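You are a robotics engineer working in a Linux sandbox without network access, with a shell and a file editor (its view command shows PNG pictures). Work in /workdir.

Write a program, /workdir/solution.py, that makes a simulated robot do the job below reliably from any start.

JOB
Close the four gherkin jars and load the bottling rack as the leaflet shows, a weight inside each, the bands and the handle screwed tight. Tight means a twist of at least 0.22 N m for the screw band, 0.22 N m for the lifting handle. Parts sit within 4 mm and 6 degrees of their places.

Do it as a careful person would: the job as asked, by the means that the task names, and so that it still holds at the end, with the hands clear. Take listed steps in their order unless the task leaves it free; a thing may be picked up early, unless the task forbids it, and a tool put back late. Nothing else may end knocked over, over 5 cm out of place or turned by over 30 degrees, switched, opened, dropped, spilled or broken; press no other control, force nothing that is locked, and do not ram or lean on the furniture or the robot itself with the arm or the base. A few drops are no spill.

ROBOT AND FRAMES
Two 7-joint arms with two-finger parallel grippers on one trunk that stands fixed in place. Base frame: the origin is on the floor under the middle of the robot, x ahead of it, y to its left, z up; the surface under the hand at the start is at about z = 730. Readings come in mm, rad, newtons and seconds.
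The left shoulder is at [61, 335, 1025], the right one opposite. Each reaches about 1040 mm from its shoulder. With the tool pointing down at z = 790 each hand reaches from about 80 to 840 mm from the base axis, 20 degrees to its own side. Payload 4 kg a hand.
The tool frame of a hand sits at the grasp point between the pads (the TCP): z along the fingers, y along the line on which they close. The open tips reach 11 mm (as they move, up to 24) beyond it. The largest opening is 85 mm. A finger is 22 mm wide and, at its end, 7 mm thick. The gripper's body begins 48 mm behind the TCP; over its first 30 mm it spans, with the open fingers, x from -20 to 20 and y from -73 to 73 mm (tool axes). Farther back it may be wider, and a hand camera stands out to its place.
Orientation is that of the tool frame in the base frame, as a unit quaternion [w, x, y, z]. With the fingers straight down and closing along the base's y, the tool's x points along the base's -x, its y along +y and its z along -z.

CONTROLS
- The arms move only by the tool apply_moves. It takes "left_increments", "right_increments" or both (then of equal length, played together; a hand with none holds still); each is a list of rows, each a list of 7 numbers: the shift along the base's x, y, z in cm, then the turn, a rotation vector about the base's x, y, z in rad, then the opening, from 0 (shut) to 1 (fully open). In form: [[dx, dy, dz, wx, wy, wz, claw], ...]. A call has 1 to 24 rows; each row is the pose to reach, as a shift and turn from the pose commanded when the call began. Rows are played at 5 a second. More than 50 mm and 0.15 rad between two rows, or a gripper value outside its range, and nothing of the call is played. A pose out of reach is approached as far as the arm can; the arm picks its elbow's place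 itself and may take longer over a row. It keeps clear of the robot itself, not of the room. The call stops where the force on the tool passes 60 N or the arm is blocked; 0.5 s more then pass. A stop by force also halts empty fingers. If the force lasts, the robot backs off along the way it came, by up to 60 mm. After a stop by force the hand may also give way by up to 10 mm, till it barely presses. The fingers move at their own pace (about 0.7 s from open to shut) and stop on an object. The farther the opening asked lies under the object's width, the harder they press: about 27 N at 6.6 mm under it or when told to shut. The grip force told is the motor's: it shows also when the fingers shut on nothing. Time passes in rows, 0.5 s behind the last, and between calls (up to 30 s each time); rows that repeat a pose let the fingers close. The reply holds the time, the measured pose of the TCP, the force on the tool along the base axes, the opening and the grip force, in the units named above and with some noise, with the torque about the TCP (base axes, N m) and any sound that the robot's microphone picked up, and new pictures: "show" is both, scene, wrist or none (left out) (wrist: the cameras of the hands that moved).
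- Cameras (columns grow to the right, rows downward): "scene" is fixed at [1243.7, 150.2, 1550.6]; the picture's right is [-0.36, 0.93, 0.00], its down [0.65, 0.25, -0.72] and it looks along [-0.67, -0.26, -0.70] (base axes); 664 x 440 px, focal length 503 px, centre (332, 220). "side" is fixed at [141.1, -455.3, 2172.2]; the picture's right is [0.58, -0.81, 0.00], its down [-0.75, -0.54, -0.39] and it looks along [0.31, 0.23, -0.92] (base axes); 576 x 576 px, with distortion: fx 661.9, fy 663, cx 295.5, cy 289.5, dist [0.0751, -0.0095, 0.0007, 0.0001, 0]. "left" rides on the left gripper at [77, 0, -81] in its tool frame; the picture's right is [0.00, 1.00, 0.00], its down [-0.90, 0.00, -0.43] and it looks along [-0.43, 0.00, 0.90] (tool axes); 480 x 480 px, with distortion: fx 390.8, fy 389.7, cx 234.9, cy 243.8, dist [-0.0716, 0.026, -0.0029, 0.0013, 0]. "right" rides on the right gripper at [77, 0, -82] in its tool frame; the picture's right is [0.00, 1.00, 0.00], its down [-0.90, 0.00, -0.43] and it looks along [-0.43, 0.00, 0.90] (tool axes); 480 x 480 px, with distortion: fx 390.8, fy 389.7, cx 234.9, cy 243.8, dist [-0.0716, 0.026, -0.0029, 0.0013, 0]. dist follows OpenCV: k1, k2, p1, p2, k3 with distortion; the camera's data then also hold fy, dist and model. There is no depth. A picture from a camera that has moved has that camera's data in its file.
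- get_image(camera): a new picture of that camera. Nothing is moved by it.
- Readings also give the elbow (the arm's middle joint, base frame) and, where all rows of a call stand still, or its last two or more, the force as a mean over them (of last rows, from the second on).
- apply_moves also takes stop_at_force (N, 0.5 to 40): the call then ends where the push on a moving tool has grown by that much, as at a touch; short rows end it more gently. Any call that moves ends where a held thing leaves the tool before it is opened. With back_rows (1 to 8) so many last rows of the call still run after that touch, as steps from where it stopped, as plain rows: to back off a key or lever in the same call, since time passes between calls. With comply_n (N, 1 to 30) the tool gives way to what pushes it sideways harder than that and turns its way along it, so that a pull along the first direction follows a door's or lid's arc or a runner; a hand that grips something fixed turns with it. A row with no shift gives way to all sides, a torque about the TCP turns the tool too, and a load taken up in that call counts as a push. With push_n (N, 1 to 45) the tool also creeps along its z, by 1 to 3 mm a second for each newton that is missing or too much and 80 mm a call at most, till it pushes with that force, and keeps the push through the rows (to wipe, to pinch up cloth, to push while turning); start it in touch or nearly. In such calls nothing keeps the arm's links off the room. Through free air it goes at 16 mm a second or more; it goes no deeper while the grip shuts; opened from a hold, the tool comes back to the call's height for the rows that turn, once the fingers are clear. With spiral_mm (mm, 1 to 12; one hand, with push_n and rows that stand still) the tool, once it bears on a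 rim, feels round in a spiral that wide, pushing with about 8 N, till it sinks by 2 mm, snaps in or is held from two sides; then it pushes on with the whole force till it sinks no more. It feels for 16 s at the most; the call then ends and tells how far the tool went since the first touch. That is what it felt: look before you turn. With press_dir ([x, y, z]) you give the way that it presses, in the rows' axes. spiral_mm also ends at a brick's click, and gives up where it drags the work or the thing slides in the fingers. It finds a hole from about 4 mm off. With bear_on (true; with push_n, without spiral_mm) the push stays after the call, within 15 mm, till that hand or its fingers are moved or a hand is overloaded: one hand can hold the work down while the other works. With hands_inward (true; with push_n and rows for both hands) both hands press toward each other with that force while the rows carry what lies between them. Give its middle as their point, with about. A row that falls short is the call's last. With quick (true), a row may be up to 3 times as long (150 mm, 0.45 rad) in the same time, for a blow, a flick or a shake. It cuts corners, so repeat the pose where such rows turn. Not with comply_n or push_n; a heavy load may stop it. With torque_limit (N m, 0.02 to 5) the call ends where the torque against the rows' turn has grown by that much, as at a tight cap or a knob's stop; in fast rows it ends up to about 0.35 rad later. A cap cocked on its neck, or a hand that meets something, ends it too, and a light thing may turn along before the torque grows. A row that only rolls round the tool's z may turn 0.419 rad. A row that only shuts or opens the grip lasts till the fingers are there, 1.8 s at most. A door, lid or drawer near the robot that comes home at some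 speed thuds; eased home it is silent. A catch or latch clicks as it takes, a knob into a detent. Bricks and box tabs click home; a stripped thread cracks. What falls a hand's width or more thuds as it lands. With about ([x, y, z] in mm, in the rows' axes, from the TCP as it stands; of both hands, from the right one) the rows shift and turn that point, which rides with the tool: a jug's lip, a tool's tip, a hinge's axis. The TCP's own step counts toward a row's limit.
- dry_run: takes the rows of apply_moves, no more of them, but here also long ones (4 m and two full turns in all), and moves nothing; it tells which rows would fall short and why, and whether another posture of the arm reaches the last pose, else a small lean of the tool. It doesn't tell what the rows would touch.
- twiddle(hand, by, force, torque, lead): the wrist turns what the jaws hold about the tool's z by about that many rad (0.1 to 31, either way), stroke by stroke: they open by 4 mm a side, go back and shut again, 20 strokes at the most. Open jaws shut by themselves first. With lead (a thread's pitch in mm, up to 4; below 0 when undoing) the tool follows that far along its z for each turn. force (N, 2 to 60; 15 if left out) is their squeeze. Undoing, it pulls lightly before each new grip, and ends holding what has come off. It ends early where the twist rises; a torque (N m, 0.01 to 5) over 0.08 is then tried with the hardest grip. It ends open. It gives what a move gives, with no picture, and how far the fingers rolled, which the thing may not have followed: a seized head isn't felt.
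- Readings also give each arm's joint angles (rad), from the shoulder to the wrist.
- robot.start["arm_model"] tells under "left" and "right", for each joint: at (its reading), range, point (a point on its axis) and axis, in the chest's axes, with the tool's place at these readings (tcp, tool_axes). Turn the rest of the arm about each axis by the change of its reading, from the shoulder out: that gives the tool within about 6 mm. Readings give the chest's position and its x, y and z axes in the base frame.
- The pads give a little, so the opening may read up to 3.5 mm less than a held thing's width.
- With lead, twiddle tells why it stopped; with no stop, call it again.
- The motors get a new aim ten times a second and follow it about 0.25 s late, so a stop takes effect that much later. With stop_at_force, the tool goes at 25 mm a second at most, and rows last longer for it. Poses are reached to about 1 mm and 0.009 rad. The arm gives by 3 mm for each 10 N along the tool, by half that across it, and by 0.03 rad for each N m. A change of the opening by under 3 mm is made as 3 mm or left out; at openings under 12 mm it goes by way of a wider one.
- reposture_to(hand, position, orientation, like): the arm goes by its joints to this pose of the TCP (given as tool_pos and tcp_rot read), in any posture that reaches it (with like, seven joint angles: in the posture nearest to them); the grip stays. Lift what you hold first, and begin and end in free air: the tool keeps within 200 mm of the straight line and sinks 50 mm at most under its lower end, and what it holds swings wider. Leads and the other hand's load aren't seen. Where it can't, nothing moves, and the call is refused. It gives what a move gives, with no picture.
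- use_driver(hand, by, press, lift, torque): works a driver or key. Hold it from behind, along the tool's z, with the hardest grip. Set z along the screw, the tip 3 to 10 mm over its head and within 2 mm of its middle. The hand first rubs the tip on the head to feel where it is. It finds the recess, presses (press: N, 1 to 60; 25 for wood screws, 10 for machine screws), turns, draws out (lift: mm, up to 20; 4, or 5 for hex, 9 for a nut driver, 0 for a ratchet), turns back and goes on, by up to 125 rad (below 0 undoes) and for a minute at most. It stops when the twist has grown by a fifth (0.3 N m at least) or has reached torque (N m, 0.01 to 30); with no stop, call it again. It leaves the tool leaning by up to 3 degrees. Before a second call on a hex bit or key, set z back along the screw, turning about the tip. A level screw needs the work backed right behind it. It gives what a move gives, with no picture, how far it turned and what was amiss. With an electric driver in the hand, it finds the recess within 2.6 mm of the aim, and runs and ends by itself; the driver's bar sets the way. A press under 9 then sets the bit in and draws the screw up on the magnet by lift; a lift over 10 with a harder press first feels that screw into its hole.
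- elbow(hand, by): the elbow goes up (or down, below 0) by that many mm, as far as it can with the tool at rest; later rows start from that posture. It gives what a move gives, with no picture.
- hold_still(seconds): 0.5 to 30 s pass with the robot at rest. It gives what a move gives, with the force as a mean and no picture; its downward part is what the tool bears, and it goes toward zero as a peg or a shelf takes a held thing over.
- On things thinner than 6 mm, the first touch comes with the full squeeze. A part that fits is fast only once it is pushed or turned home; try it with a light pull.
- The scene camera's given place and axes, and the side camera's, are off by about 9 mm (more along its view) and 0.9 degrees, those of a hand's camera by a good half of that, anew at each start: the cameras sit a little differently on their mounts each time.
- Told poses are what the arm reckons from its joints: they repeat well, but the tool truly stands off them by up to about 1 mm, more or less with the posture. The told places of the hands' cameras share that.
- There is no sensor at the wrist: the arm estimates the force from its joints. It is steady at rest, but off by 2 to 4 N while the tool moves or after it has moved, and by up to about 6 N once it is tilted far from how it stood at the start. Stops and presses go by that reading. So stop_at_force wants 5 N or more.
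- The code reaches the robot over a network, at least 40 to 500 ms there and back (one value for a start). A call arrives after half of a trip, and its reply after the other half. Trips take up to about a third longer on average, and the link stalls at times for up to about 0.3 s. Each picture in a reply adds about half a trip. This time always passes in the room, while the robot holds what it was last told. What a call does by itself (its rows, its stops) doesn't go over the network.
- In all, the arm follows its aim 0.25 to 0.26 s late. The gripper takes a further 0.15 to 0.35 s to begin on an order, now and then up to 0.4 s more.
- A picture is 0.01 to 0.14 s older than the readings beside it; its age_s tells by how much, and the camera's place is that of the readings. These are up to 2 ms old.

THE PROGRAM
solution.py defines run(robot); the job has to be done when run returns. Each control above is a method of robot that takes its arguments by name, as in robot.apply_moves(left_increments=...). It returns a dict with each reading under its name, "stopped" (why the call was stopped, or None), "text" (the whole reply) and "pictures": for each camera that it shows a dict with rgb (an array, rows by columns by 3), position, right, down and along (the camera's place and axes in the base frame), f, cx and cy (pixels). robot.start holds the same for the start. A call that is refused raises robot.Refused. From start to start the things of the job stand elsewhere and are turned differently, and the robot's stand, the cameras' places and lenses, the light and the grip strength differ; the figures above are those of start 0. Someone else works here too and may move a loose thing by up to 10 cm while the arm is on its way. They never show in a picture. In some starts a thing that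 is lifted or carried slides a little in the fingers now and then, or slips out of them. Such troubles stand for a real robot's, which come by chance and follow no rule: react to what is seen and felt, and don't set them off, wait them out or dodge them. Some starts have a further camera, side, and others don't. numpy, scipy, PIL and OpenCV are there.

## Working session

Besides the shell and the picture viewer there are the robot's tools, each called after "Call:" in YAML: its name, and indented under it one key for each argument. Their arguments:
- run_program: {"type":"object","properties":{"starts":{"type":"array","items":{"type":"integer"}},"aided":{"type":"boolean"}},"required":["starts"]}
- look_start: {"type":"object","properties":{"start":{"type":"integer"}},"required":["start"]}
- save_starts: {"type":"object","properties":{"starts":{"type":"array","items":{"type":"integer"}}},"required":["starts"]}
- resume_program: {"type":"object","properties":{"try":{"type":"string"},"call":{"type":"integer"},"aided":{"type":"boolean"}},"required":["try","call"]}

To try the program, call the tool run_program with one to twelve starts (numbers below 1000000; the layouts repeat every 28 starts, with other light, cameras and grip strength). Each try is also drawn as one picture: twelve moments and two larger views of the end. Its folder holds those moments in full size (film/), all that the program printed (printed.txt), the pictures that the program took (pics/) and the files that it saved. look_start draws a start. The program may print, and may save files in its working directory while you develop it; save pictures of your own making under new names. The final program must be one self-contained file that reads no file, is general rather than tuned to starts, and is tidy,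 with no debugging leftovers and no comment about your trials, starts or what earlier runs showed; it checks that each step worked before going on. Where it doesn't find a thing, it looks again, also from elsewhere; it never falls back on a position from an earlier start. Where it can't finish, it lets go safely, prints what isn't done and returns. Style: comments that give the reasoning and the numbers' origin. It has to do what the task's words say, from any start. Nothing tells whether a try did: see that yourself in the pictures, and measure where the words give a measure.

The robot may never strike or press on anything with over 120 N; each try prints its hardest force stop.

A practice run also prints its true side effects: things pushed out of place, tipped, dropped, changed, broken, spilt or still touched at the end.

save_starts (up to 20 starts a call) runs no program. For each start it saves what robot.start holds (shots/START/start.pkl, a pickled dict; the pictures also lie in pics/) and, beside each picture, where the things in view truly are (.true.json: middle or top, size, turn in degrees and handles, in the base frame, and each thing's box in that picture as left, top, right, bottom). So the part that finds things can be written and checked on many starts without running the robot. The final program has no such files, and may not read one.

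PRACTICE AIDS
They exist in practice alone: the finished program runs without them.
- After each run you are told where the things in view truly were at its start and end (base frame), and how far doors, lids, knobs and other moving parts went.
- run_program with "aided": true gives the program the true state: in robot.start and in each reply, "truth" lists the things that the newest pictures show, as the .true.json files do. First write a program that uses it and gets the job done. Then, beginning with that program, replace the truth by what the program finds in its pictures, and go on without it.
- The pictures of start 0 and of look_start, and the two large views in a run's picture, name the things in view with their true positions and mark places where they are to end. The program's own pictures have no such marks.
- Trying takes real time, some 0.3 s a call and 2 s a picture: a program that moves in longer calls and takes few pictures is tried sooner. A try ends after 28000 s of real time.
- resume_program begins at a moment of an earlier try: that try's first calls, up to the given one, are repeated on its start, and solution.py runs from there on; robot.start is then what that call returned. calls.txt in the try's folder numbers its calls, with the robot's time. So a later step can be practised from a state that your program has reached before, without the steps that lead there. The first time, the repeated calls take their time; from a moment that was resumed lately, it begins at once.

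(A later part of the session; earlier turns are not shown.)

View /tmp/g1.png

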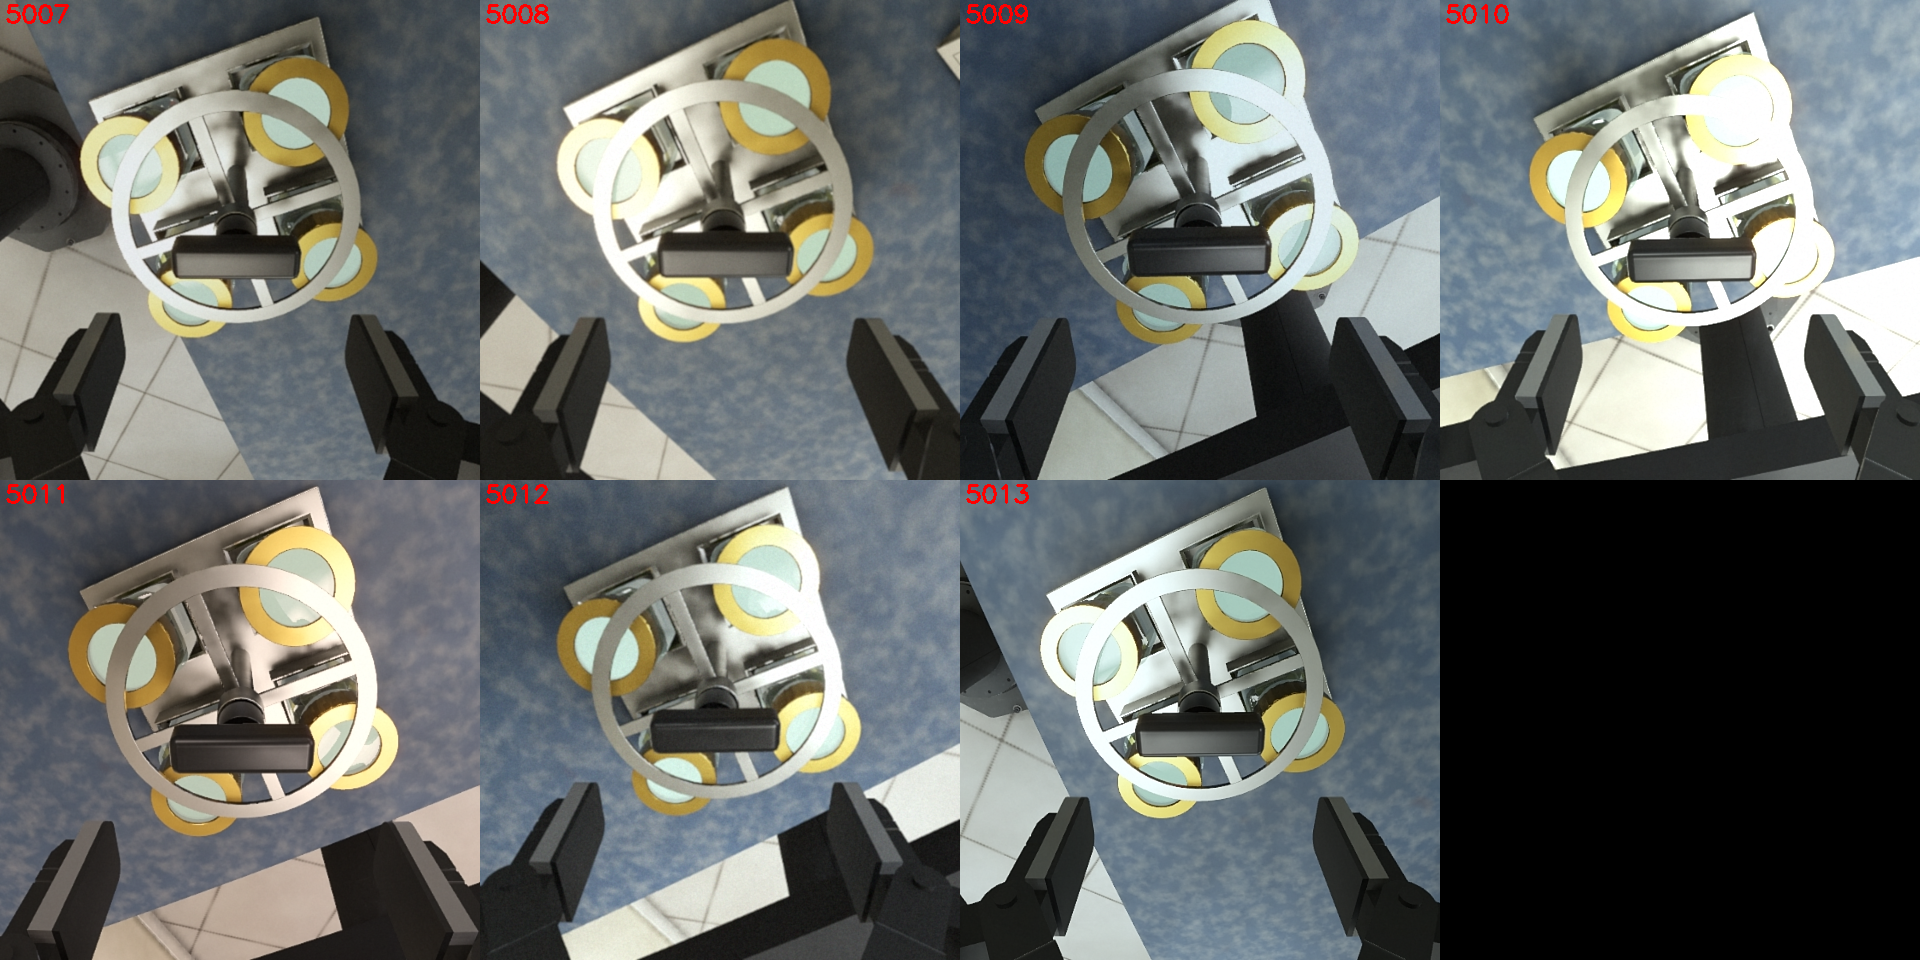

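View /tmp/g2.png

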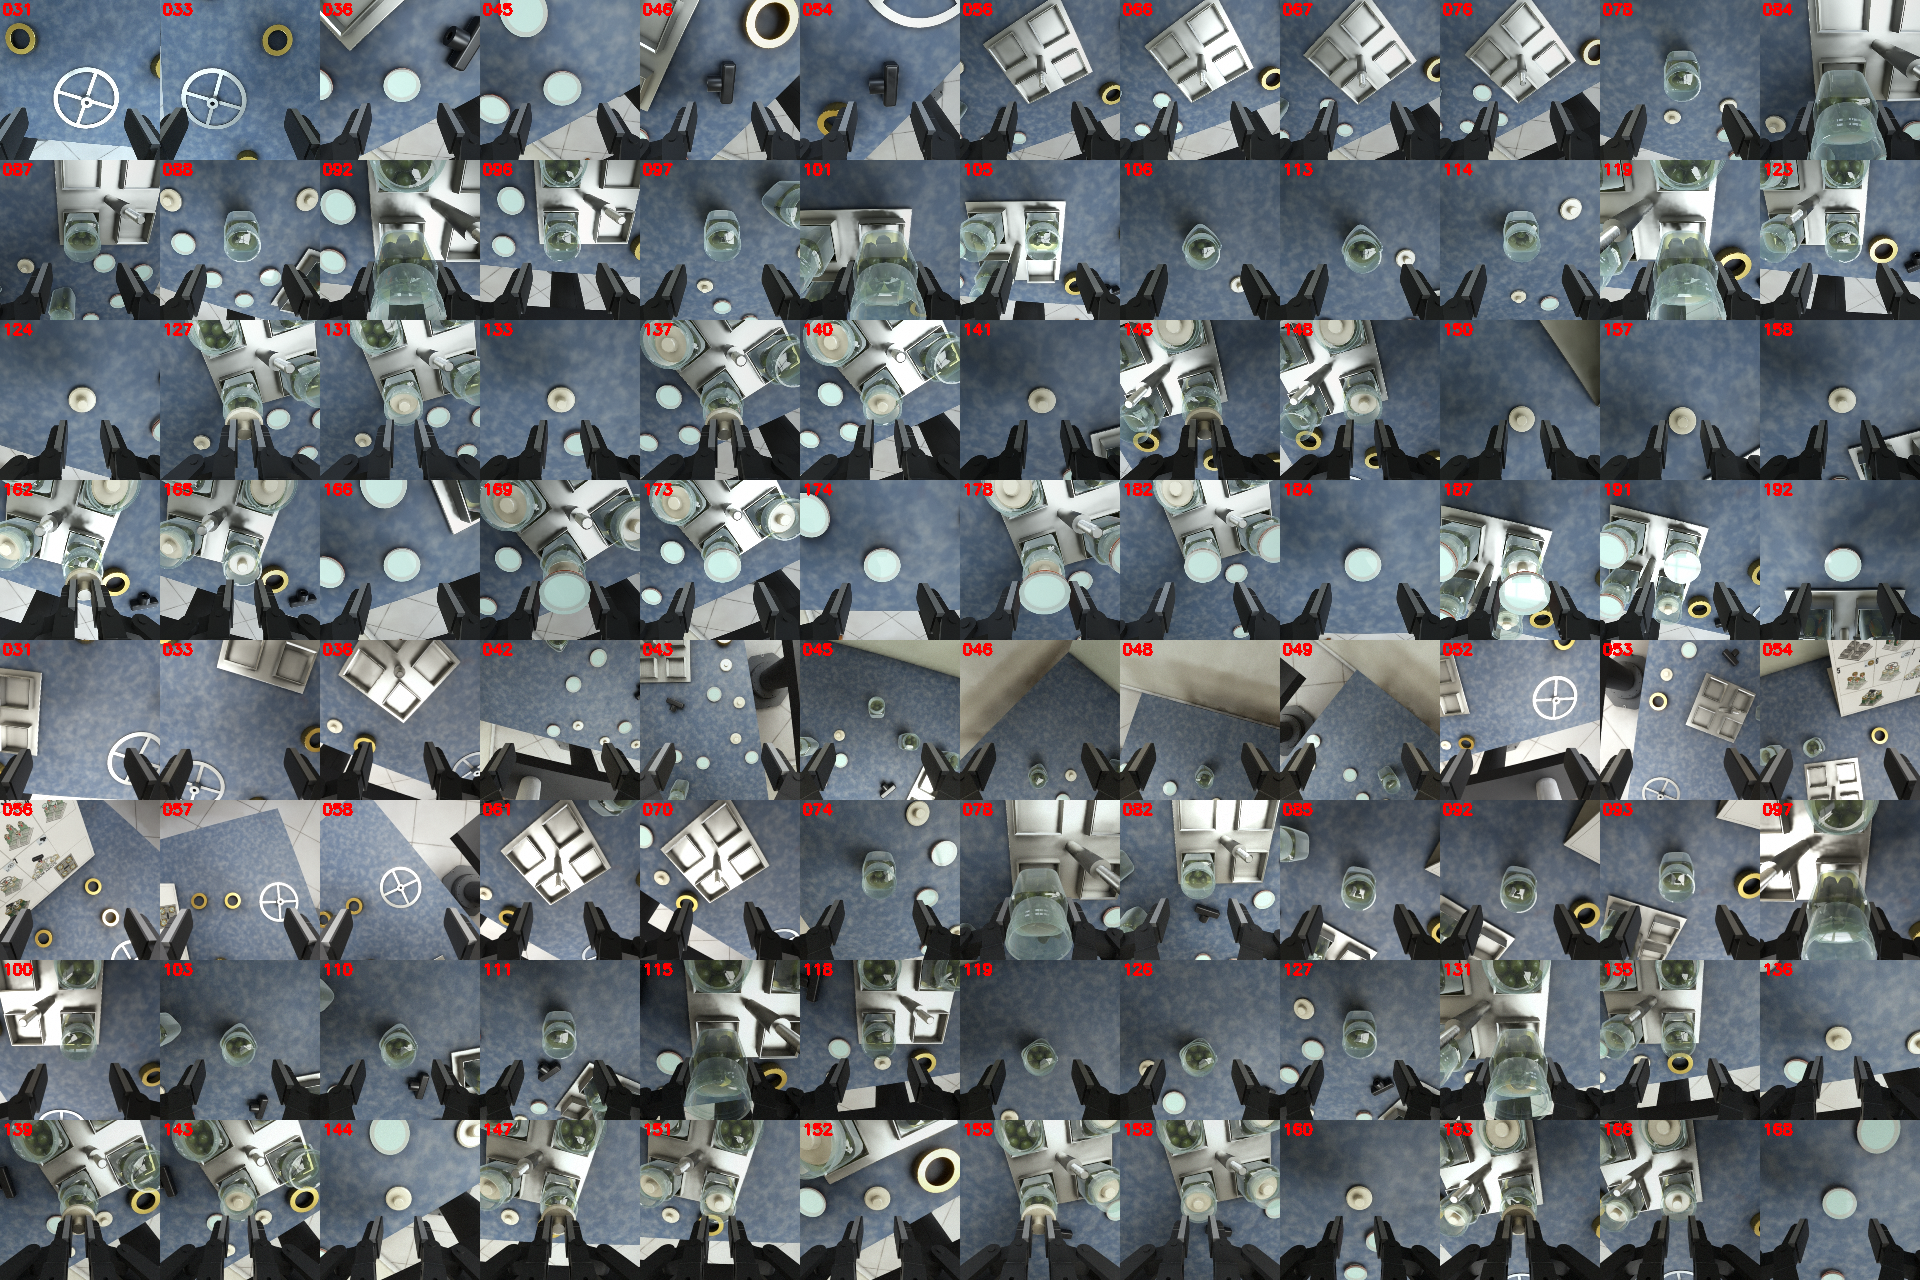

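Call:
run_program:
  starts: [5014,5015,5016,5017,5018,5019,5020]

```text
start 5014: the program ran to its end; ended at 1181 s after 437 calls; force stops 0; side effects: none; picture: runs/040_start5014/film.png
truly, at the start (base frame, mm): bottling rack middle [660.0, 0.0, 799.0], turned -90.0 degrees; square gherkin jar middle [723.0, 178.0, 775.0], turned -30.0 degrees; pickle weight middle [869.0, 27.0, 740.0], turned -51.0 degrees; glass lid middle [617.0, 317.0, 736.0], turned 9.0 degrees; square gherkin jar middle [699.0, 353.0, 775.0], turned 25.0 degrees; pickle weight middle [462.0, 313.0, 740.0], turned 140.0 degrees; glass lid middle [566.0, 181.0, 736.0], turned 83.0 degrees; square gherkin jar middle [596.0, 537.0, 775.0], turned -180.0 degrees; pickle weight middle [737.0, 537.0, 740.0], turned 58.0 degrees; glass lid middle [920.0, 434.0, 736.0], turned -71.0 degrees; square gherkin jar middle [569.0, 406.0, 775.0], turned 141.0 degrees; pickle weight middle [466.0, 117.0, 740.0], turned 74.0 degrees; glass lid middle [474.0, 506.0, 736.0], turned 72.0 degrees; hold-down ring middle [630.0, -394.0, 739.0], turned 94.0 degrees; screw band middle [488.0, -50.0, 741.0], turned 85.0 degrees; screw band middle [832.0, -67.0, 741.0], turned 170.0 degrees
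truly, at the end (base frame, mm): bottling rack middle [572.0, 0.0, 799.0], turned -95.0 degrees; square gherkin jar middle [521.0, -43.0, 782.0], turned -4.0 degrees; pickle weight middle [613.0, -53.0, 809.0], turned 40.0 degrees; glass lid middle [613.0, -51.0, 827.0], turned 85.0 degrees; square gherkin jar middle [614.0, -52.0, 782.0], turned 85.0 degrees; pickle weight middle [530.0, 51.0, 809.0], turned 111.0 degrees; glass lid middle [623.0, 41.0, 827.0], turned -16.0 degrees; square gherkin jar middle [530.0, 50.0, 782.0], turned 174.0 degrees; pickle weight middle [624.0, 42.0, 809.0], turned -66.0 degrees; glass lid middle [520.0, -44.0, 827.0], turned -72.0 degrees; square gherkin jar middle [623.0, 42.0, 782.0], turned -4.0 degrees; pickle weight middle [519.0, -44.0, 809.0], turned 117.0 degrees; glass lid middle [529.0, 50.0, 827.0], turned 14.0 degrees; hold-down ring middle [571.0, 0.0, 845.0], turned 85.0 degrees; screw band middle [614.0, -52.0, 824.0], turned -115.0 degrees; screw band middle [530.0, 50.0, 824.0], turned -174.0 degrees
Setback: the rack isn't where it was
The band is tight after 1.6 turns: 0.56 N m.
The band is tight after 1.5 turns: 0.57 N m.
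The band is tight after 1.5 turns: 0.55 N m.
The band is tight after 1.5 turns: 0.74 N m.
The handle is tight after 4.0 turns: 0.55 N m.
The rack is loaded, with the bands and the handle tight.

start 5015: the program ran to its end; ended at 1261 s after 409 calls; force stops 0; side effects: none; picture: runs/040_start5015/film.png
truly, at the start (base frame, mm): bottling rack middle [669.0, -116.0, 799.0], turned -94.0 degrees; square gherkin jar middle [841.0, -85.0, 775.0], turned -5.0 degrees; pickle weight middle [694.0, 62.0, 740.0], turned 0.0 degrees; glass lid middle [511.0, -150.0, 736.0], turned -52.0 degrees; square gherkin jar middle [535.0, 63.0, 775.0], turned 128.0 degrees; pickle weight middle [459.0, 122.0, 740.0], turned -177.0 degrees; glass lid middle [511.0, -61.0, 736.0], turned -66.0 degrees; square gherkin jar middle [933.0, 165.0, 775.0], turned 129.0 degrees; pickle weight middle [760.0, 54.0, 740.0], turned -56.0 degrees; glass lid middle [603.0, 269.0, 736.0], turned -13.0 degrees; square gherkin jar middle [663.0, 160.0, 775.0], turned -34.0 degrees; pickle weight middle [498.0, 246.0, 740.0], turned 144.0 degrees; glass lid middle [731.0, 396.0, 736.0], turned -92.0 degrees; hold-down ring middle [533.0, -494.0, 739.0], turned -8.0 degrees; screw band middle [738.0, -297.0, 741.0], turned -28.0 degrees; screw band middle [705.0, -414.0, 741.0], turned 115.0 degrees
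truly, at the end (base frame, mm): bottling rack middle [551.0, -30.0, 799.0], turned -94.0 degrees; square gherkin jar middle [594.0, -81.0, 782.0], turned 85.0 degrees; pickle weight middle [595.0, -81.0, 809.0], turned 96.0 degrees; glass lid middle [501.0, -73.0, 827.0], turned 5.0 degrees; square gherkin jar middle [507.0, 21.0, 782.0], turned 177.0 degrees; pickle weight middle [601.0, 13.0, 809.0], turned 106.0 degrees; glass lid middle [507.0, 20.0, 827.0], turned -78.0 degrees; square gherkin jar middle [501.0, -74.0, 782.0], turned 176.0 degrees; pickle weight middle [501.0, -73.0, 809.0], turned -24.0 degrees; glass lid middle [601.0, 13.0, 827.0], turned -109.0 degrees; square gherkin jar middle [601.0, 13.0, 782.0], turned -94.0 degrees; pickle weight middle [508.0, 21.0, 809.0], turned 120.0 degrees; glass lid middle [595.0, -81.0, 827.0], turned -20.0 degrees; hold-down ring middle [551.0, -30.0, 845.0], turned -4.0 degrees; screw band middle [507.0, 21.0, 824.0], turned 146.0 degrees; screw band middle [501.0, -74.0, 824.0], turned -27.0 degrees
Setback: the jar is no longer where it was
The band is tight after 1.6 turns: 0.54 N m.
The band is tight after 1.5 turns: 0.64 N m.
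The band is tight after 1.5 turns: 0.58 N m.
The band is tight after 1.5 turns: 0.48 N m.
The handle is tight after 4.0 turns: 0.53 N m.
The rack is loaded, with the bands and the handle tight.

start 5016: the program ran to its end; ended at 1005 s after 373 calls; force stops 0; side effects: none; picture: runs/040_start5016/film.png
truly, at the start (base frame, mm): bottling rack middle [766.0, 14.0, 799.0], turned -172.0 degrees; square gherkin jar middle [736.0, 260.0, 775.0], turned 27.0 degrees; pickle weight middle [687.0, 161.0, 740.0], turned -95.0 degrees; glass lid middle [608.0, 197.0, 736.0], turned 12.0 degrees; square gherkin jar middle [618.0, 536.0, 775.0], turned -123.0 degrees; pickle weight middle [759.0, 173.0, 740.0], turned 57.0 degrees; glass lid middle [577.0, 442.0, 736.0], turned 170.0 degrees; square gherkin jar middle [531.0, 295.0, 775.0], turned -65.0 degrees; pickle weight middle [452.0, 197.0, 740.0], turned 179.0 degrees; glass lid middle [664.0, 370.0, 736.0], turned 44.0 degrees; square gherkin jar middle [489.0, 470.0, 775.0], turned 132.0 degrees; pickle weight middle [882.0, 339.0, 740.0], turned 136.0 degrees; glass lid middle [534.0, 40.0, 736.0], turned -60.0 degrees; hold-down ring middle [491.0, -312.0, 739.0], turned 86.0 degrees; screw band middle [523.0, -178.0, 741.0], turned -55.0 degrees; screw band middle [659.0, -194.0, 741.0], turned -67.0 degrees
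truly, at the end (base frame, mm): bottling rack middle [571.0, 1.0, 799.0], turned -172.0 degrees; square gherkin jar middle [531.0, -53.0, 782.0], turned 9.0 degrees; pickle weight middle [611.0, 54.0, 809.0], turned -175.0 degrees; glass lid middle [517.0, 40.0, 827.0], turned -8.0 degrees; square gherkin jar middle [624.0, -39.0, 782.0], turned -171.0 degrees; pickle weight middle [624.0, -39.0, 809.0], turned 148.0 degrees; glass lid middle [611.0, 54.0, 827.0], turned 62.0 degrees; square gherkin jar middle [610.0, 53.0, 782.0], turned -171.0 degrees; pickle weight middle [518.0, 41.0, 809.0], turned 171.0 degrees; glass lid middle [623.0, -39.0, 827.0], turned 64.0 degrees; square gherkin jar middle [517.0, 41.0, 782.0], turned 99.0 degrees; pickle weight middle [531.0, -53.0, 809.0], turned 158.0 degrees; glass lid middle [532.0, -52.0, 827.0], turned -79.0 degrees; hold-down ring middle [571.0, 0.0, 845.0], turned 98.0 degrees; screw band middle [531.0, -53.0, 824.0], turned -174.0 degrees; screw band middle [610.0, 53.0, 824.0], turned 74.0 degrees
The band is tight after 1.6 turns: 0.63 N m.
The band is tight after 1.5 turns: 0.48 N m.
The band is tight after 1.6 turns: 0.65 N m.
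The band is tight after 1.6 turns: 0.57 N m.
The handle is tight after 4.1 turns: 0.60 N m.
The rack is loaded, with the bands and the handle tight.

start 5017: the program ran to its end; ended at 1076 s after 420 calls; force stops 0; side effects: none; picture: runs/040_start5017/film.png
truly, at the start (base frame, mm): bottling rack middle [588.0, -89.0, 799.0], turned -103.0 degrees; square gherkin jar middle [669.0, 82.0, 775.0], turned -84.0 degrees; pickle weight middle [385.0, 140.0, 740.0], turned 167.0 degrees; glass lid middle [444.0, 235.0, 736.0], turned -39.0 degrees; square gherkin jar middle [852.0, -32.0, 775.0], turned -10.0 degrees; pickle weight middle [547.0, 449.0, 740.0], turned -59.0 degrees; glass lid middle [606.0, 176.0, 736.0], turned -23.0 degrees; square gherkin jar middle [501.0, 81.0, 775.0], turned -59.0 degrees; pickle weight middle [708.0, 192.0, 740.0], turned -105.0 degrees; glass lid middle [516.0, 341.0, 736.0], turned 89.0 degrees; square gherkin jar middle [596.0, 88.0, 775.0], turned 1.0 degrees; pickle weight middle [540.0, 258.0, 740.0], turned 5.0 degrees; glass lid middle [812.0, 191.0, 736.0], turned 155.0 degrees; hold-down ring middle [467.0, -296.0, 739.0], turned 82.0 degrees; screw band middle [759.0, 20.0, 741.0], turned 151.0 degrees; screw band middle [651.0, -295.0, 741.0], turned 32.0 degrees
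truly, at the end (base frame, mm): bottling rack middle [521.0, -61.0, 799.0], turned -103.0 degrees; square gherkin jar middle [557.0, -116.0, 782.0], turned -12.0 degrees; pickle weight middle [486.0, -5.0, 809.0], turned 166.0 degrees; glass lid middle [486.0, -5.0, 827.0], turned -65.0 degrees; square gherkin jar middle [465.0, -96.0, 782.0], turned -12.0 degrees; pickle weight middle [465.0, -96.0, 809.0], turned -61.0 degrees; glass lid middle [557.0, -115.0, 827.0], turned 60.0 degrees; square gherkin jar middle [486.0, -5.0, 782.0], turned -102.0 degrees; pickle weight middle [557.0, -116.0, 809.0], turned -24.0 degrees; glass lid middle [578.0, -26.0, 827.0], turned -34.0 degrees; square gherkin jar middle [578.0, -26.0, 782.0], turned -12.0 degrees; pickle weight middle [578.0, -27.0, 809.0], turned -107.0 degrees; glass lid middle [465.0, -95.0, 827.0], turned 173.0 degrees; hold-down ring middle [521.0, -60.0, 845.0], turned 77.0 degrees; screw band middle [578.0, -26.0, 824.0], turned -40.0 degrees; screw band middle [465.0, -96.0, 824.0], turned -170.0 degrees
Setback: the weight is no longer where it was
The band is tight after 1.6 turns: 0.69 N m.
The band is tight after 1.6 turns: 0.63 N m.
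The band is tight after 1.6 turns: 0.48 N m.
The band is tight after 1.5 turns: 0.52 N m.
The handle is tight after 4.1 turns: 0.62 N m.
The rack is loaded, with the bands and the handle tight.

start 5018: the program ran to its end; ended at 1024 s after 394 calls; force stops 0; side effects: none; picture: runs/040_start5018/film.png
truly, at the start (base frame, mm): bottling rack middle [629.0, 1.0, 799.0], turned -166.0 degrees; square gherkin jar middle [557.0, 220.0, 775.0], turned -149.0 degrees; pickle weight middle [804.0, 168.0, 740.0], turned 73.0 degrees; glass lid middle [462.0, 260.0, 736.0], turned -179.0 degrees; square gherkin jar middle [700.0, 230.0, 775.0], turned -3.0 degrees; pickle weight middle [481.0, 345.0, 740.0], turned -8.0 degrees; glass lid middle [635.0, 355.0, 736.0], turned -91.0 degrees; square gherkin jar middle [821.0, 428.0, 775.0], turned 129.0 degrees; pickle weight middle [784.0, 326.0, 740.0], turned 76.0 degrees; glass lid middle [505.0, 420.0, 736.0], turned 151.0 degrees; square gherkin jar middle [720.0, 496.0, 775.0], turned -56.0 degrees; pickle weight middle [580.0, 483.0, 740.0], turned -69.0 degrees; glass lid middle [704.0, 350.0, 736.0], turned -175.0 degrees; hold-down ring middle [667.0, -520.0, 739.0], turned -43.0 degrees; screw band middle [800.0, 66.0, 741.0], turned 102.0 degrees; screw band middle [495.0, -296.0, 741.0], turned -87.0 degrees
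truly, at the end (base frame, mm): bottling rack middle [574.0, 1.0, 799.0], turned -165.0 degrees; square gherkin jar middle [517.0, 35.0, 782.0], turned -164.0 degrees; pickle weight middle [541.0, -55.0, 809.0], turned 112.0 degrees; glass lid middle [517.0, 35.0, 827.0], turned 158.0 degrees; square gherkin jar middle [608.0, 58.0, 782.0], turned -75.0 degrees; pickle weight middle [517.0, 37.0, 809.0], turned -43.0 degrees; glass lid middle [632.0, -32.0, 827.0], turned -63.0 degrees; square gherkin jar middle [541.0, -56.0, 782.0], turned 106.0 degrees; pickle weight middle [633.0, -32.0, 809.0], turned 166.0 degrees; glass lid middle [608.0, 57.0, 827.0], turned 53.0 degrees; square gherkin jar middle [632.0, -32.0, 782.0], turned -74.0 degrees; pickle weight middle [608.0, 57.0, 809.0], turned -165.0 degrees; glass lid middle [541.0, -55.0, 827.0], turned -143.0 degrees; hold-down ring middle [574.0, 1.0, 845.0], turned 15.0 degrees; screw band middle [517.0, 35.0, 824.0], turned -105.0 degrees; screw band middle [632.0, -32.0, 824.0], turned 150.0 degrees
Setback: the jar is no longer where it was
The band is tight after 1.6 turns: 0.52 N m.
The band is tight after 1.5 turns: 0.50 N m.
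The band is tight after 1.6 turns: 0.62 N m.
The band is tight after 1.6 turns: 0.58 N m.
The handle is tight after 4.0 turns: 0.49 N m.
The rack is loaded, with the bands and the handle tight.

start 5019: the program ran to its end; ended at 1179 s after 478 calls; force stops 0; side effects: none; picture: runs/040_start5019/film.png
truly, at the start (base frame, mm): bottling rack middle [773.0, 89.0, 799.0], turned 11.0 degrees; square gherkin jar middle [648.0, 267.0, 775.0], turned -165.0 degrees; pickle weight middle [628.0, 36.0, 740.0], turned 18.0 degrees; glass lid middle [388.0, -219.0, 736.0], turned 83.0 degrees; square gherkin jar middle [488.0, 55.0, 775.0], turned -63.0 degrees; pickle weight middle [479.0, 244.0, 740.0], turned 32.0 degrees; glass lid middle [425.0, 477.0, 736.0], turned 146.0 degrees; square gherkin jar middle [847.0, 269.0, 775.0], turned 164.0 degrees; pickle weight middle [678.0, 455.0, 740.0], turned -165.0 degrees; glass lid middle [496.0, 321.0, 736.0], turned 51.0 degrees; square gherkin jar middle [582.0, 533.0, 775.0], turned -141.0 degrees; pickle weight middle [484.0, 137.0, 740.0], turned 172.0 degrees; glass lid middle [781.0, 411.0, 736.0], turned -90.0 degrees; hold-down ring middle [482.0, -361.0, 739.0], turned -179.0 degrees; screw band middle [559.0, -196.0, 741.0], turned -179.0 degrees; screw band middle [663.0, -101.0, 741.0], turned -49.0 degrees
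truly, at the end (base frame, mm): bottling rack middle [562.0, 10.0, 799.0], turned 4.0 degrees; square gherkin jar middle [612.0, -34.0, 782.0], turned -175.0 degrees; pickle weight middle [512.0, 53.0, 809.0], turned 11.0 degrees; glass lid middle [519.0, -41.0, 827.0], turned 163.0 degrees; square gherkin jar middle [512.0, 53.0, 782.0], turned -85.0 degrees; pickle weight middle [605.0, 60.0, 809.0], turned -53.0 degrees; glass lid middle [512.0, 53.0, 827.0], turned 90.0 degrees; square gherkin jar middle [519.0, -41.0, 782.0], turned -175.0 degrees; pickle weight middle [613.0, -35.0, 809.0], turned -96.0 degrees; glass lid middle [606.0, 60.0, 827.0], turned -53.0 degrees; square gherkin jar middle [606.0, 59.0, 782.0], turned 95.0 degrees; pickle weight middle [519.0, -41.0, 809.0], turned -105.0 degrees; glass lid middle [613.0, -35.0, 827.0], turned -12.0 degrees; hold-down ring middle [562.0, 10.0, 845.0], turned -176.0 degrees; screw band middle [519.0, -41.0, 824.0], turned 15.0 degrees; screw band middle [512.0, 53.0, 824.0], turned 55.0 degrees
Setback: the rack is no longer where it was
The band is tight after 1.6 turns: 0.66 N m.
The band is tight after 1.6 turns: 0.55 N m.
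The band is tight after 1.6 turns: 0.50 N m.
The band is tight after 1.5 turns: 0.57 N m.
The handle is tight after 4.0 turns: 0.59 N m.
The rack is loaded, with the bands and the handle tight.

start 5020: the program ran to its end; ended at 988 s after 369 calls; force stops 0; side effects: none; picture: runs/040_start5020/film.png
truly, at the start (base frame, mm): bottling rack middle [602.0, 55.0, 799.0], turned -86.0 degrees; square gherkin jar middle [608.0, 517.0, 775.0], turned 145.0 degrees; pickle weight middle [762.0, 171.0, 740.0], turned 61.0 degrees; glass lid middle [556.0, 257.0, 736.0], turned -88.0 degrees; square gherkin jar middle [437.0, 213.0, 775.0], turned -78.0 degrees; pickle weight middle [504.0, 373.0, 740.0], turned -45.0 degrees; glass lid middle [703.0, 375.0, 736.0], turned 128.0 degrees; square gherkin jar middle [835.0, 504.0, 775.0], turned -66.0 degrees; pickle weight middle [595.0, 355.0, 740.0], turned 2.0 degrees; glass lid middle [424.0, 467.0, 736.0], turned -68.0 degrees; square gherkin jar middle [777.0, 294.0, 775.0], turned 110.0 degrees; pickle weight middle [410.0, 302.0, 740.0], turned 141.0 degrees; glass lid middle [640.0, 265.0, 736.0], turned 155.0 degrees; hold-down ring middle [466.0, -315.0, 739.0], turned -37.0 degrees; screw band middle [443.0, -79.0, 741.0], turned -14.0 degrees; screw band middle [777.0, 85.0, 741.0], turned 9.0 degrees
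truly, at the end (base frame, mm): bottling rack middle [521.0, 60.0, 799.0], turned -85.0 degrees; square gherkin jar middle [564.0, 112.0, 782.0], turned 6.0 degrees; pickle weight middle [479.0, 8.0, 809.0], turned 100.0 degrees; glass lid middle [564.0, 112.0, 827.0], turned -178.0 degrees; square gherkin jar middle [470.0, 103.0, 782.0], turned -84.0 degrees; glass lid middle [479.0, 8.0, 827.0], turned 150.0 degrees; square gherkin jar middle [479.0, 8.0, 782.0], turned -84.0 degrees; glass lid middle [470.0, 103.0, 827.0], turned -122.0 degrees; square gherkin jar middle [572.0, 18.0, 782.0], turned 96.0 degrees; pickle weight middle [469.0, 104.0, 809.0], turned 116.0 degrees; glass lid middle [571.0, 17.0, 827.0], turned -112.0 degrees; hold-down ring middle [520.0, 60.0, 845.0], turned 6.0 degrees; screw band middle [479.0, 8.0, 824.0], turned -98.0 degrees; screw band middle [470.0, 103.0, 824.0], turned 163.0 degrees; screw band middle [572.0, 18.0, 824.0], turned -107.0 degrees; screw band middle [564.0, 112.0, 824.0], turned -66.0 degrees
The band is tight after 1.5 turns: 0.53 N m.
The band is tight after 1.6 turns: 0.60 N m.
The band is tight after 1.5 turns: 0.78 N m.
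The band is tight after 1.5 turns: 0.65 N m.
The handle is tight after 4.1 turns: 0.54 N m.
The rack is loaded, with the bands and the handle tight.
```

```bash
cd /workdir && cmp solution.py /tmp/final_v9.py && echo "solution.py unchanged"; ls -d runs/04*
```

```text
solution.py unchanged
runs/040_start5014
runs/040_start5015
runs/040_start5016
runs/040_start5017
runs/040_start5018
runs/040_start5019
runs/040_start5020
```

Call:
run_program:
  starts: [5021,5022,5023,5024,5025,5026,5027]

```text
start 5021: the program ran to its end; ended at 1104 s after 391 calls; force stops 0; side effects: none; picture: runs/041_start5021/film.png
truly, at the start (base frame, mm): bottling rack middle [613.0, -12.0, 799.0], turned -89.0 degrees; square gherkin jar middle [441.0, -82.0, 775.0], turned 86.0 degrees; pickle weight middle [513.0, 139.0, 740.0], turned 45.0 degrees; glass lid middle [573.0, 264.0, 736.0], turned 130.0 degrees; square gherkin jar middle [768.0, -23.0, 775.0], turned 75.0 degrees; pickle weight middle [416.0, 316.0, 740.0], turned -31.0 degrees; glass lid middle [784.0, 105.0, 736.0], turned -39.0 degrees; square gherkin jar middle [461.0, 64.0, 775.0], turned 98.0 degrees; pickle weight middle [421.0, -16.0, 740.0], turned 13.0 degrees; glass lid middle [477.0, 460.0, 736.0], turned -9.0 degrees; square gherkin jar middle [786.0, 304.0, 775.0], turned -95.0 degrees; pickle weight middle [418.0, 215.0, 740.0], turned 155.0 degrees; glass lid middle [545.0, 353.0, 736.0], turned -173.0 degrees; hold-down ring middle [469.0, -433.0, 739.0], turned 89.0 degrees; screw band middle [418.0, -221.0, 741.0], turned 154.0 degrees; screw band middle [630.0, -186.0, 741.0], turned 95.0 degrees
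truly, at the end (base frame, mm): bottling rack middle [572.0, -3.0, 799.0], turned -91.0 degrees; square gherkin jar middle [525.0, -49.0, 782.0], turned -180.0 degrees; pickle weight middle [527.0, 44.0, 809.0], turned -19.0 degrees; glass lid middle [619.0, -52.0, 827.0], turned -143.0 degrees; square gherkin jar middle [619.0, -51.0, 782.0], turned 90.0 degrees; pickle weight middle [619.0, -52.0, 809.0], turned 42.0 degrees; glass lid middle [524.0, -50.0, 827.0], turned -17.0 degrees; square gherkin jar middle [526.0, 44.0, 782.0], turned 90.0 degrees; pickle weight middle [525.0, -51.0, 809.0], turned 4.0 degrees; glass lid middle [526.0, 44.0, 827.0], turned -55.0 degrees; square gherkin jar middle [619.0, 42.0, 782.0], turned 180.0 degrees; pickle weight middle [619.0, 43.0, 809.0], turned 21.0 degrees; glass lid middle [619.0, 43.0, 827.0], turned 81.0 degrees; hold-down ring middle [572.0, -4.0, 845.0], turned 90.0 degrees; screw band middle [525.0, -49.0, 824.0], turned 35.0 degrees; screw band middle [619.0, 42.0, 824.0], turned -130.0 degrees
Setback: the weight is no longer where it was
The band is tight after 1.6 turns: 0.77 N m.
The band is tight after 1.6 turns: 0.99 N m.
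The band is tight after 1.6 turns: 0.78 N m.
The band is tight after 1.5 turns: 0.77 N m.
The handle is tight after 4.0 turns: 0.49 N m.
The rack is loaded, with the bands and the handle tight.

start 5022: the program ran to its end; ended at 1084 s after 377 calls; force stops 0; side effects: none; picture: runs/041_start5022/film.png
truly, at the start (base frame, mm): bottling rack middle [595.0, -114.0, 799.0], turned 104.0 degrees; square gherkin jar middle [661.0, 165.0, 775.0], turned 53.0 degrees; pickle weight middle [679.0, 80.0, 740.0], turned -12.0 degrees; glass lid middle [395.0, 143.0, 736.0], turned -95.0 degrees; square gherkin jar middle [856.0, 191.0, 775.0], turned -105.0 degrees; pickle weight middle [412.0, 217.0, 740.0], turned 104.0 degrees; glass lid middle [455.0, 357.0, 736.0], turned 65.0 degrees; square gherkin jar middle [722.0, 425.0, 775.0], turned 117.0 degrees; pickle weight middle [550.0, 174.0, 740.0], turned 89.0 degrees; glass lid middle [613.0, 431.0, 736.0], turned -107.0 degrees; square gherkin jar middle [633.0, 304.0, 775.0], turned -167.0 degrees; pickle weight middle [560.0, 356.0, 740.0], turned 6.0 degrees; glass lid middle [513.0, 518.0, 736.0], turned -67.0 degrees; hold-down ring middle [508.0, -355.0, 739.0], turned -138.0 degrees; screw band middle [423.0, -23.0, 741.0], turned -53.0 degrees; screw band middle [684.0, -317.0, 741.0], turned -89.0 degrees
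truly, at the end (base frame, mm): bottling rack middle [561.0, -9.0, 799.0], turned 104.0 degrees; square gherkin jar middle [503.0, 25.0, 782.0], turned 14.0 degrees; pickle weight middle [528.0, -66.0, 809.0], turned 29.0 degrees; glass lid middle [503.0, 25.0, 827.0], turned -108.0 degrees; square gherkin jar middle [527.0, -65.0, 782.0], turned -75.0 degrees; pickle weight middle [504.0, 25.0, 809.0], turned 89.0 degrees; glass lid middle [595.0, 48.0, 827.0], turned -27.0 degrees; square gherkin jar middle [619.0, -43.0, 782.0], turned 105.0 degrees; pickle weight middle [617.0, -43.0, 809.0], turned -32.0 degrees; glass lid middle [527.0, -66.0, 827.0], turned -91.0 degrees; square gherkin jar middle [595.0, 48.0, 782.0], turned 105.0 degrees; pickle weight middle [595.0, 47.0, 809.0], turned -81.0 degrees; glass lid middle [618.0, -42.0, 827.0], turned -65.0 degrees; hold-down ring middle [561.0, -9.0, 845.0], turned -166.0 degrees; screw band middle [503.0, 25.0, 824.0], turned -121.0 degrees; screw band middle [619.0, -43.0, 824.0], turned 51.0 degrees
The band is tight after 1.5 turns: 0.71 N m.
The band is tight after 1.6 turns: 0.76 N m.
The band is tight after 1.5 turns: 0.76 N m.
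The band is tight after 1.6 turns: 0.67 N m.
The handle is tight after 4.2 turns: 0.63 N m.
The rack is loaded, with the bands and the handle tight.

start 5023: the program ran to its end; ended at 1146 s after 400 calls; force stops 0; side effects: none; picture: runs/041_start5023/film.png
truly, at the start (base frame, mm): bottling rack middle [562.0, -35.0, 799.0], turned -88.0 degrees; square gherkin jar middle [607.0, 157.0, 775.0], turned 140.0 degrees; pickle weight middle [430.0, 325.0, 740.0], turned -28.0 degrees; glass lid middle [404.0, 224.0, 736.0], turned -47.0 degrees; square gherkin jar middle [754.0, -28.0, 775.0], turned -117.0 degrees; pickle weight middle [506.0, 227.0, 740.0], turned 66.0 degrees; glass lid middle [725.0, 337.0, 736.0], turned 114.0 degrees; square gherkin jar middle [736.0, 182.0, 775.0], turned -30.0 degrees; pickle weight middle [460.0, 139.0, 740.0], turned 40.0 degrees; glass lid middle [530.0, 431.0, 736.0], turned -166.0 degrees; square gherkin jar middle [606.0, 308.0, 775.0], turned 114.0 degrees; pickle weight middle [360.0, 129.0, 740.0], turned 149.0 degrees; glass lid middle [442.0, 447.0, 736.0], turned 135.0 degrees; hold-down ring middle [479.0, -277.0, 739.0], turned -77.0 degrees; screw band middle [620.0, -217.0, 741.0], turned -139.0 degrees; screw band middle [365.0, -141.0, 741.0], turned 96.0 degrees
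truly, at the end (base frame, mm): bottling rack middle [561.0, -35.0, 799.0], turned -88.0 degrees; square gherkin jar middle [512.0, 12.0, 782.0], turned -178.0 degrees; pickle weight middle [605.0, 15.0, 809.0], turned -131.0 degrees; glass lid middle [512.0, 11.0, 827.0], turned -71.0 degrees; square gherkin jar middle [515.0, -84.0, 782.0], turned -88.0 degrees; pickle weight middle [610.0, -80.0, 809.0], turned 153.0 degrees; glass lid middle [610.0, -80.0, 827.0], turned 129.0 degrees; square gherkin jar middle [610.0, -81.0, 782.0], turned 2.0 degrees; pickle weight middle [515.0, -84.0, 809.0], turned 80.0 degrees; glass lid middle [514.0, -83.0, 827.0], turned -153.0 degrees; square gherkin jar middle [606.0, 14.0, 782.0], turned 2.0 degrees; pickle weight middle [513.0, 11.0, 809.0], turned 151.0 degrees; glass lid middle [606.0, 15.0, 827.0], turned 22.0 degrees; hold-down ring middle [562.0, -35.0, 845.0], turned -88.0 degrees; screw band middle [606.0, 14.0, 824.0], turned 10.0 degrees; screw band middle [515.0, -84.0, 824.0], turned -14.0 degrees
The band is tight after 1.5 turns: 0.48 N m.
The band is tight after 1.6 turns: 0.57 N m.
The band is tight after 1.6 turns: 0.58 N m.
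The band is tight after 1.6 turns: 0.57 N m.
Setback: the ring has slipped
The handle is tight after 4.0 turns: 0.49 N m.
The rack is loaded, with the bands and the handle tight.

start 5024: the program ran to its end; ended at 1137 s after 390 calls; force stops 0; side effects: none; picture: runs/041_start5024/film.png
truly, at the start (base frame, mm): bottling rack middle [660.0, -100.0, 799.0], turned -90.0 degrees; square gherkin jar middle [620.0, 83.0, 775.0], turned -121.0 degrees; pickle weight middle [834.0, -35.0, 740.0], turned -78.0 degrees; glass lid middle [802.0, -150.0, 736.0], turned -60.0 degrees; square gherkin jar middle [859.0, 95.0, 775.0], turned 146.0 degrees; pickle weight middle [544.0, 288.0, 740.0], turned -166.0 degrees; glass lid middle [707.0, 101.0, 736.0], turned 172.0 degrees; square gherkin jar middle [727.0, 384.0, 775.0], turned -105.0 degrees; pickle weight middle [509.0, 218.0, 740.0], turned 6.0 degrees; glass lid middle [833.0, 210.0, 736.0], turned 98.0 degrees; square gherkin jar middle [532.0, 107.0, 775.0], turned 82.0 degrees; pickle weight middle [591.0, 197.0, 740.0], turned -7.0 degrees; glass lid middle [743.0, 176.0, 736.0], turned -99.0 degrees; hold-down ring middle [494.0, -530.0, 739.0], turned 111.0 degrees; screw band middle [503.0, -91.0, 741.0], turned -106.0 degrees; screw band middle [669.0, -399.0, 741.0], turned -105.0 degrees
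truly, at the end (base frame, mm): bottling rack middle [530.0, -50.0, 799.0], turned -90.0 degrees; square gherkin jar middle [484.0, -3.0, 782.0], turned 180.0 degrees; pickle weight middle [483.0, -98.0, 809.0], turned -58.0 degrees; glass lid middle [576.0, -97.0, 827.0], turned 29.0 degrees; square gherkin jar middle [483.0, -97.0, 782.0], turned -180.0 degrees; pickle weight middle [578.0, -3.0, 809.0], turned 90.0 degrees; glass lid middle [578.0, -3.0, 827.0], turned 93.0 degrees; square gherkin jar middle [576.0, -97.0, 782.0], turned -90.0 degrees; pickle weight middle [485.0, -3.0, 809.0], turned -25.0 degrees; glass lid middle [483.0, -97.0, 827.0], turned 126.0 degrees; square gherkin jar middle [577.0, -4.0, 782.0], turned 91.0 degrees; pickle weight middle [576.0, -97.0, 809.0], turned 80.0 degrees; glass lid middle [485.0, -4.0, 827.0], turned -128.0 degrees; hold-down ring middle [530.0, -50.0, 845.0], turned 90.0 degrees; screw band middle [576.0, -97.0, 824.0], turned 74.0 degrees; screw band middle [577.0, -4.0, 824.0], turned 53.0 degrees
The band is tight after 1.5 turns: 0.56 N m.
The band is tight after 1.6 turns: 0.58 N m.
The band is tight after 1.6 turns: 0.63 N m.
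The band is tight after 1.6 turns: 0.76 N m.
The handle is tight after 4.0 turns: 0.52 N m.
The rack is loaded, with the bands and the handle tight.

start 5025: the program ran to its end; ended at 1140 s after 389 calls; force stops 0; side effects: none; picture: runs/041_start5025/film.png
truly, at the start (base frame, mm): bottling rack middle [552.0, -122.0, 799.0], turned 91.0 degrees; square gherkin jar middle [711.0, -171.0, 775.0], turned -156.0 degrees; pickle weight middle [519.0, 180.0, 740.0], turned 24.0 degrees; glass lid middle [528.0, 19.0, 736.0], turned 39.0 degrees; square gherkin jar middle [837.0, 26.0, 775.0], turned 70.0 degrees; pickle weight middle [501.0, 266.0, 740.0], turned 100.0 degrees; glass lid middle [571.0, 349.0, 736.0], turned -26.0 degrees; square gherkin jar middle [739.0, 204.0, 775.0], turned 48.0 degrees; pickle weight middle [876.0, 312.0, 740.0], turned 166.0 degrees; glass lid middle [624.0, 88.0, 736.0], turned 19.0 degrees; square gherkin jar middle [476.0, 367.0, 775.0], turned -143.0 degrees; pickle weight middle [862.0, 203.0, 740.0], turned 9.0 degrees; glass lid middle [607.0, 163.0, 736.0], turned 5.0 degrees; hold-down ring middle [507.0, -446.0, 739.0], turned 139.0 degrees; screw band middle [532.0, -295.0, 741.0], turned -157.0 degrees; screw band middle [673.0, -304.0, 741.0], turned -60.0 degrees
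truly, at the end (base frame, mm): bottling rack middle [522.0, -61.0, 799.0], turned 91.0 degrees; square gherkin jar middle [570.0, -107.0, 782.0], turned -88.0 degrees; pickle weight middle [569.0, -12.0, 809.0], turned -103.0 degrees; glass lid middle [474.0, -15.0, 827.0], turned 35.0 degrees; square gherkin jar middle [476.0, -109.0, 782.0], turned 91.0 degrees; pickle weight middle [474.0, -15.0, 809.0], turned 71.0 degrees; glass lid middle [569.0, -13.0, 827.0], turned -130.0 degrees; square gherkin jar middle [568.0, -13.0, 782.0], turned 1.0 degrees; pickle weight middle [475.0, -108.0, 809.0], turned -178.0 degrees; glass lid middle [476.0, -109.0, 827.0], turned 21.0 degrees; square gherkin jar middle [474.0, -15.0, 782.0], turned -179.0 degrees; pickle weight middle [570.0, -108.0, 809.0], turned 92.0 degrees; glass lid middle [570.0, -108.0, 827.0], turned 42.0 degrees; hold-down ring middle [522.0, -61.0, 845.0], turned -179.0 degrees; screw band middle [570.0, -107.0, 824.0], turned 36.0 degrees; screw band middle [568.0, -13.0, 824.0], turned 104.0 degrees
Setback: the fingers didn't get hold of the band
The band is tight after 1.5 turns: 0.56 N m.
The band is tight after 1.6 turns: 0.74 N m.
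The band is tight after 1.6 turns: 0.71 N m.
The band is tight after 1.5 turns: 0.50 N m.
The handle is tight after 4.1 turns: 0.51 N m.
The rack is loaded, with the bands and the handle tight.

start 5026: the program ran to its end; ended at 1189 s after 452 calls; force stops 0; side effects: none; picture: runs/041_start5026/film.png
truly, at the start (base frame, mm): bottling rack middle [705.0, -103.0, 799.0], turned -84.0 degrees; square gherkin jar middle [739.0, 256.0, 775.0], turned 58.0 degrees; pickle weight middle [610.0, 387.0, 740.0], turned -177.0 degrees; glass lid middle [659.0, 55.0, 736.0], turned 153.0 degrees; square gherkin jar middle [842.0, 234.0, 775.0], turned -6.0 degrees; pickle weight middle [698.0, 432.0, 740.0], turned -72.0 degrees; glass lid middle [487.0, 46.0, 736.0], turned -52.0 degrees; square gherkin jar middle [936.0, 61.0, 775.0], turned 173.0 degrees; pickle weight middle [540.0, 396.0, 740.0], turned -21.0 degrees; glass lid middle [742.0, 343.0, 736.0], turned 43.0 degrees; square gherkin jar middle [628.0, 226.0, 775.0], turned -54.0 degrees; pickle weight middle [532.0, 312.0, 740.0], turned -141.0 degrees; glass lid middle [580.0, 115.0, 736.0], turned -120.0 degrees; hold-down ring middle [581.0, -529.0, 739.0], turned -100.0 degrees; screw band middle [590.0, -290.0, 741.0], turned -104.0 degrees; screw band middle [758.0, -311.0, 741.0], turned 39.0 degrees
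truly, at the end (base frame, mm): bottling rack middle [580.0, 0.0, 799.0], turned -83.0 degrees; square gherkin jar middle [528.0, 41.0, 782.0], turned 97.0 degrees; pickle weight middle [632.0, -43.0, 809.0], turned -90.0 degrees; glass lid middle [621.0, 53.0, 827.0], turned 35.0 degrees; square gherkin jar middle [632.0, -42.0, 782.0], turned 8.0 degrees; pickle weight middle [538.0, -53.0, 809.0], turned -58.0 degrees; glass lid middle [528.0, 41.0, 827.0], turned -60.0 degrees; square gherkin jar middle [538.0, -52.0, 782.0], turned -172.0 degrees; pickle weight middle [621.0, 53.0, 809.0], turned -127.0 degrees; glass lid middle [632.0, -43.0, 827.0], turned 61.0 degrees; square gherkin jar middle [621.0, 53.0, 782.0], turned -83.0 degrees; pickle weight middle [528.0, 41.0, 809.0], turned -178.0 degrees; glass lid middle [538.0, -53.0, 827.0], turned -88.0 degrees; hold-down ring middle [580.0, 0.0, 845.0], turned -83.0 degrees; screw band middle [632.0, -42.0, 824.0], turned 86.0 degrees; screw band middle [621.0, 53.0, 824.0], turned -153.0 degrees
Setback: the fingers didn't get hold of the lid
The band is tight after 1.6 turns: 0.57 N m.
The band is tight after 1.6 turns: 0.50 N m.
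The band is tight after 1.4 turns: 0.56 N m.
The band is tight after 1.5 turns: 0.55 N m.
The handle is tight after 4.1 turns: 0.69 N m.
The rack is loaded, with the bands and the handle tight.

start 5027: the program ran to its end; ended at 1014 s after 374 calls; force stops 0; side effects: none; picture: runs/041_start5027/film.png
truly, at the start (base frame, mm): bottling rack middle [614.0, -41.0, 799.0], turned -89.0 degrees; square gherkin jar middle [755.0, 25.0, 775.0], turned 84.0 degrees; pickle weight middle [837.0, -13.0, 740.0], turned -61.0 degrees; glass lid middle [512.0, 368.0, 736.0], turned 60.0 degrees; square gherkin jar middle [869.0, 279.0, 775.0], turned 64.0 degrees; pickle weight middle [667.0, 268.0, 740.0], turned -151.0 degrees; glass lid middle [438.0, -37.0, 736.0], turned -87.0 degrees; square gherkin jar middle [610.0, 428.0, 775.0], turned 23.0 degrees; pickle weight middle [430.0, 328.0, 740.0], turned 116.0 degrees; glass lid middle [501.0, 491.0, 736.0], turned -120.0 degrees; square gherkin jar middle [577.0, 213.0, 775.0], turned -83.0 degrees; pickle weight middle [413.0, 118.0, 740.0], turned 61.0 degrees; glass lid middle [435.0, 235.0, 736.0], turned 78.0 degrees; hold-down ring middle [503.0, -484.0, 739.0], turned 132.0 degrees; screw band middle [440.0, -143.0, 741.0], turned 88.0 degrees; screw band middle [657.0, -248.0, 741.0], turned 75.0 degrees
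truly, at the end (base frame, mm): bottling rack middle [571.0, 0.0, 799.0], turned -92.0 degrees; square gherkin jar middle [615.0, -49.0, 782.0], turned 88.0 degrees; pickle weight middle [615.0, -49.0, 809.0], turned 25.0 degrees; glass lid middle [619.0, 44.0, 827.0], turned -43.0 degrees; square gherkin jar middle [522.0, -46.0, 782.0], turned 89.0 degrees; pickle weight middle [618.0, 45.0, 809.0], turned 114.0 degrees; glass lid middle [615.0, -48.0, 827.0], turned -113.0 degrees; square gherkin jar middle [620.0, 44.0, 782.0], turned -92.0 degrees; pickle weight middle [525.0, 49.0, 809.0], turned 84.0 degrees; glass lid middle [523.0, -45.0, 827.0], turned -114.0 degrees; square gherkin jar middle [525.0, 49.0, 782.0], turned -91.0 degrees; pickle weight middle [523.0, -45.0, 809.0], turned 115.0 degrees; glass lid middle [525.0, 49.0, 827.0], turned 57.0 degrees; hold-down ring middle [570.0, 0.0, 845.0], turned 178.0 degrees; screw band middle [522.0, -46.0, 824.0], turned -94.0 degrees; screw band middle [525.0, 49.0, 824.0], turned -112.0 degrees
The band is tight after 1.6 turns: 0.52 N m.
The band is tight after 1.5 turns: 0.53 N m.
The band is tight after 1.6 turns: 0.55 N m.
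The band is tight after 1.6 turns: 0.52 N m.
The handle is tight after 4.0 turns: 0.58 N m.
The rack is loaded, with the bands and the handle tight.
```

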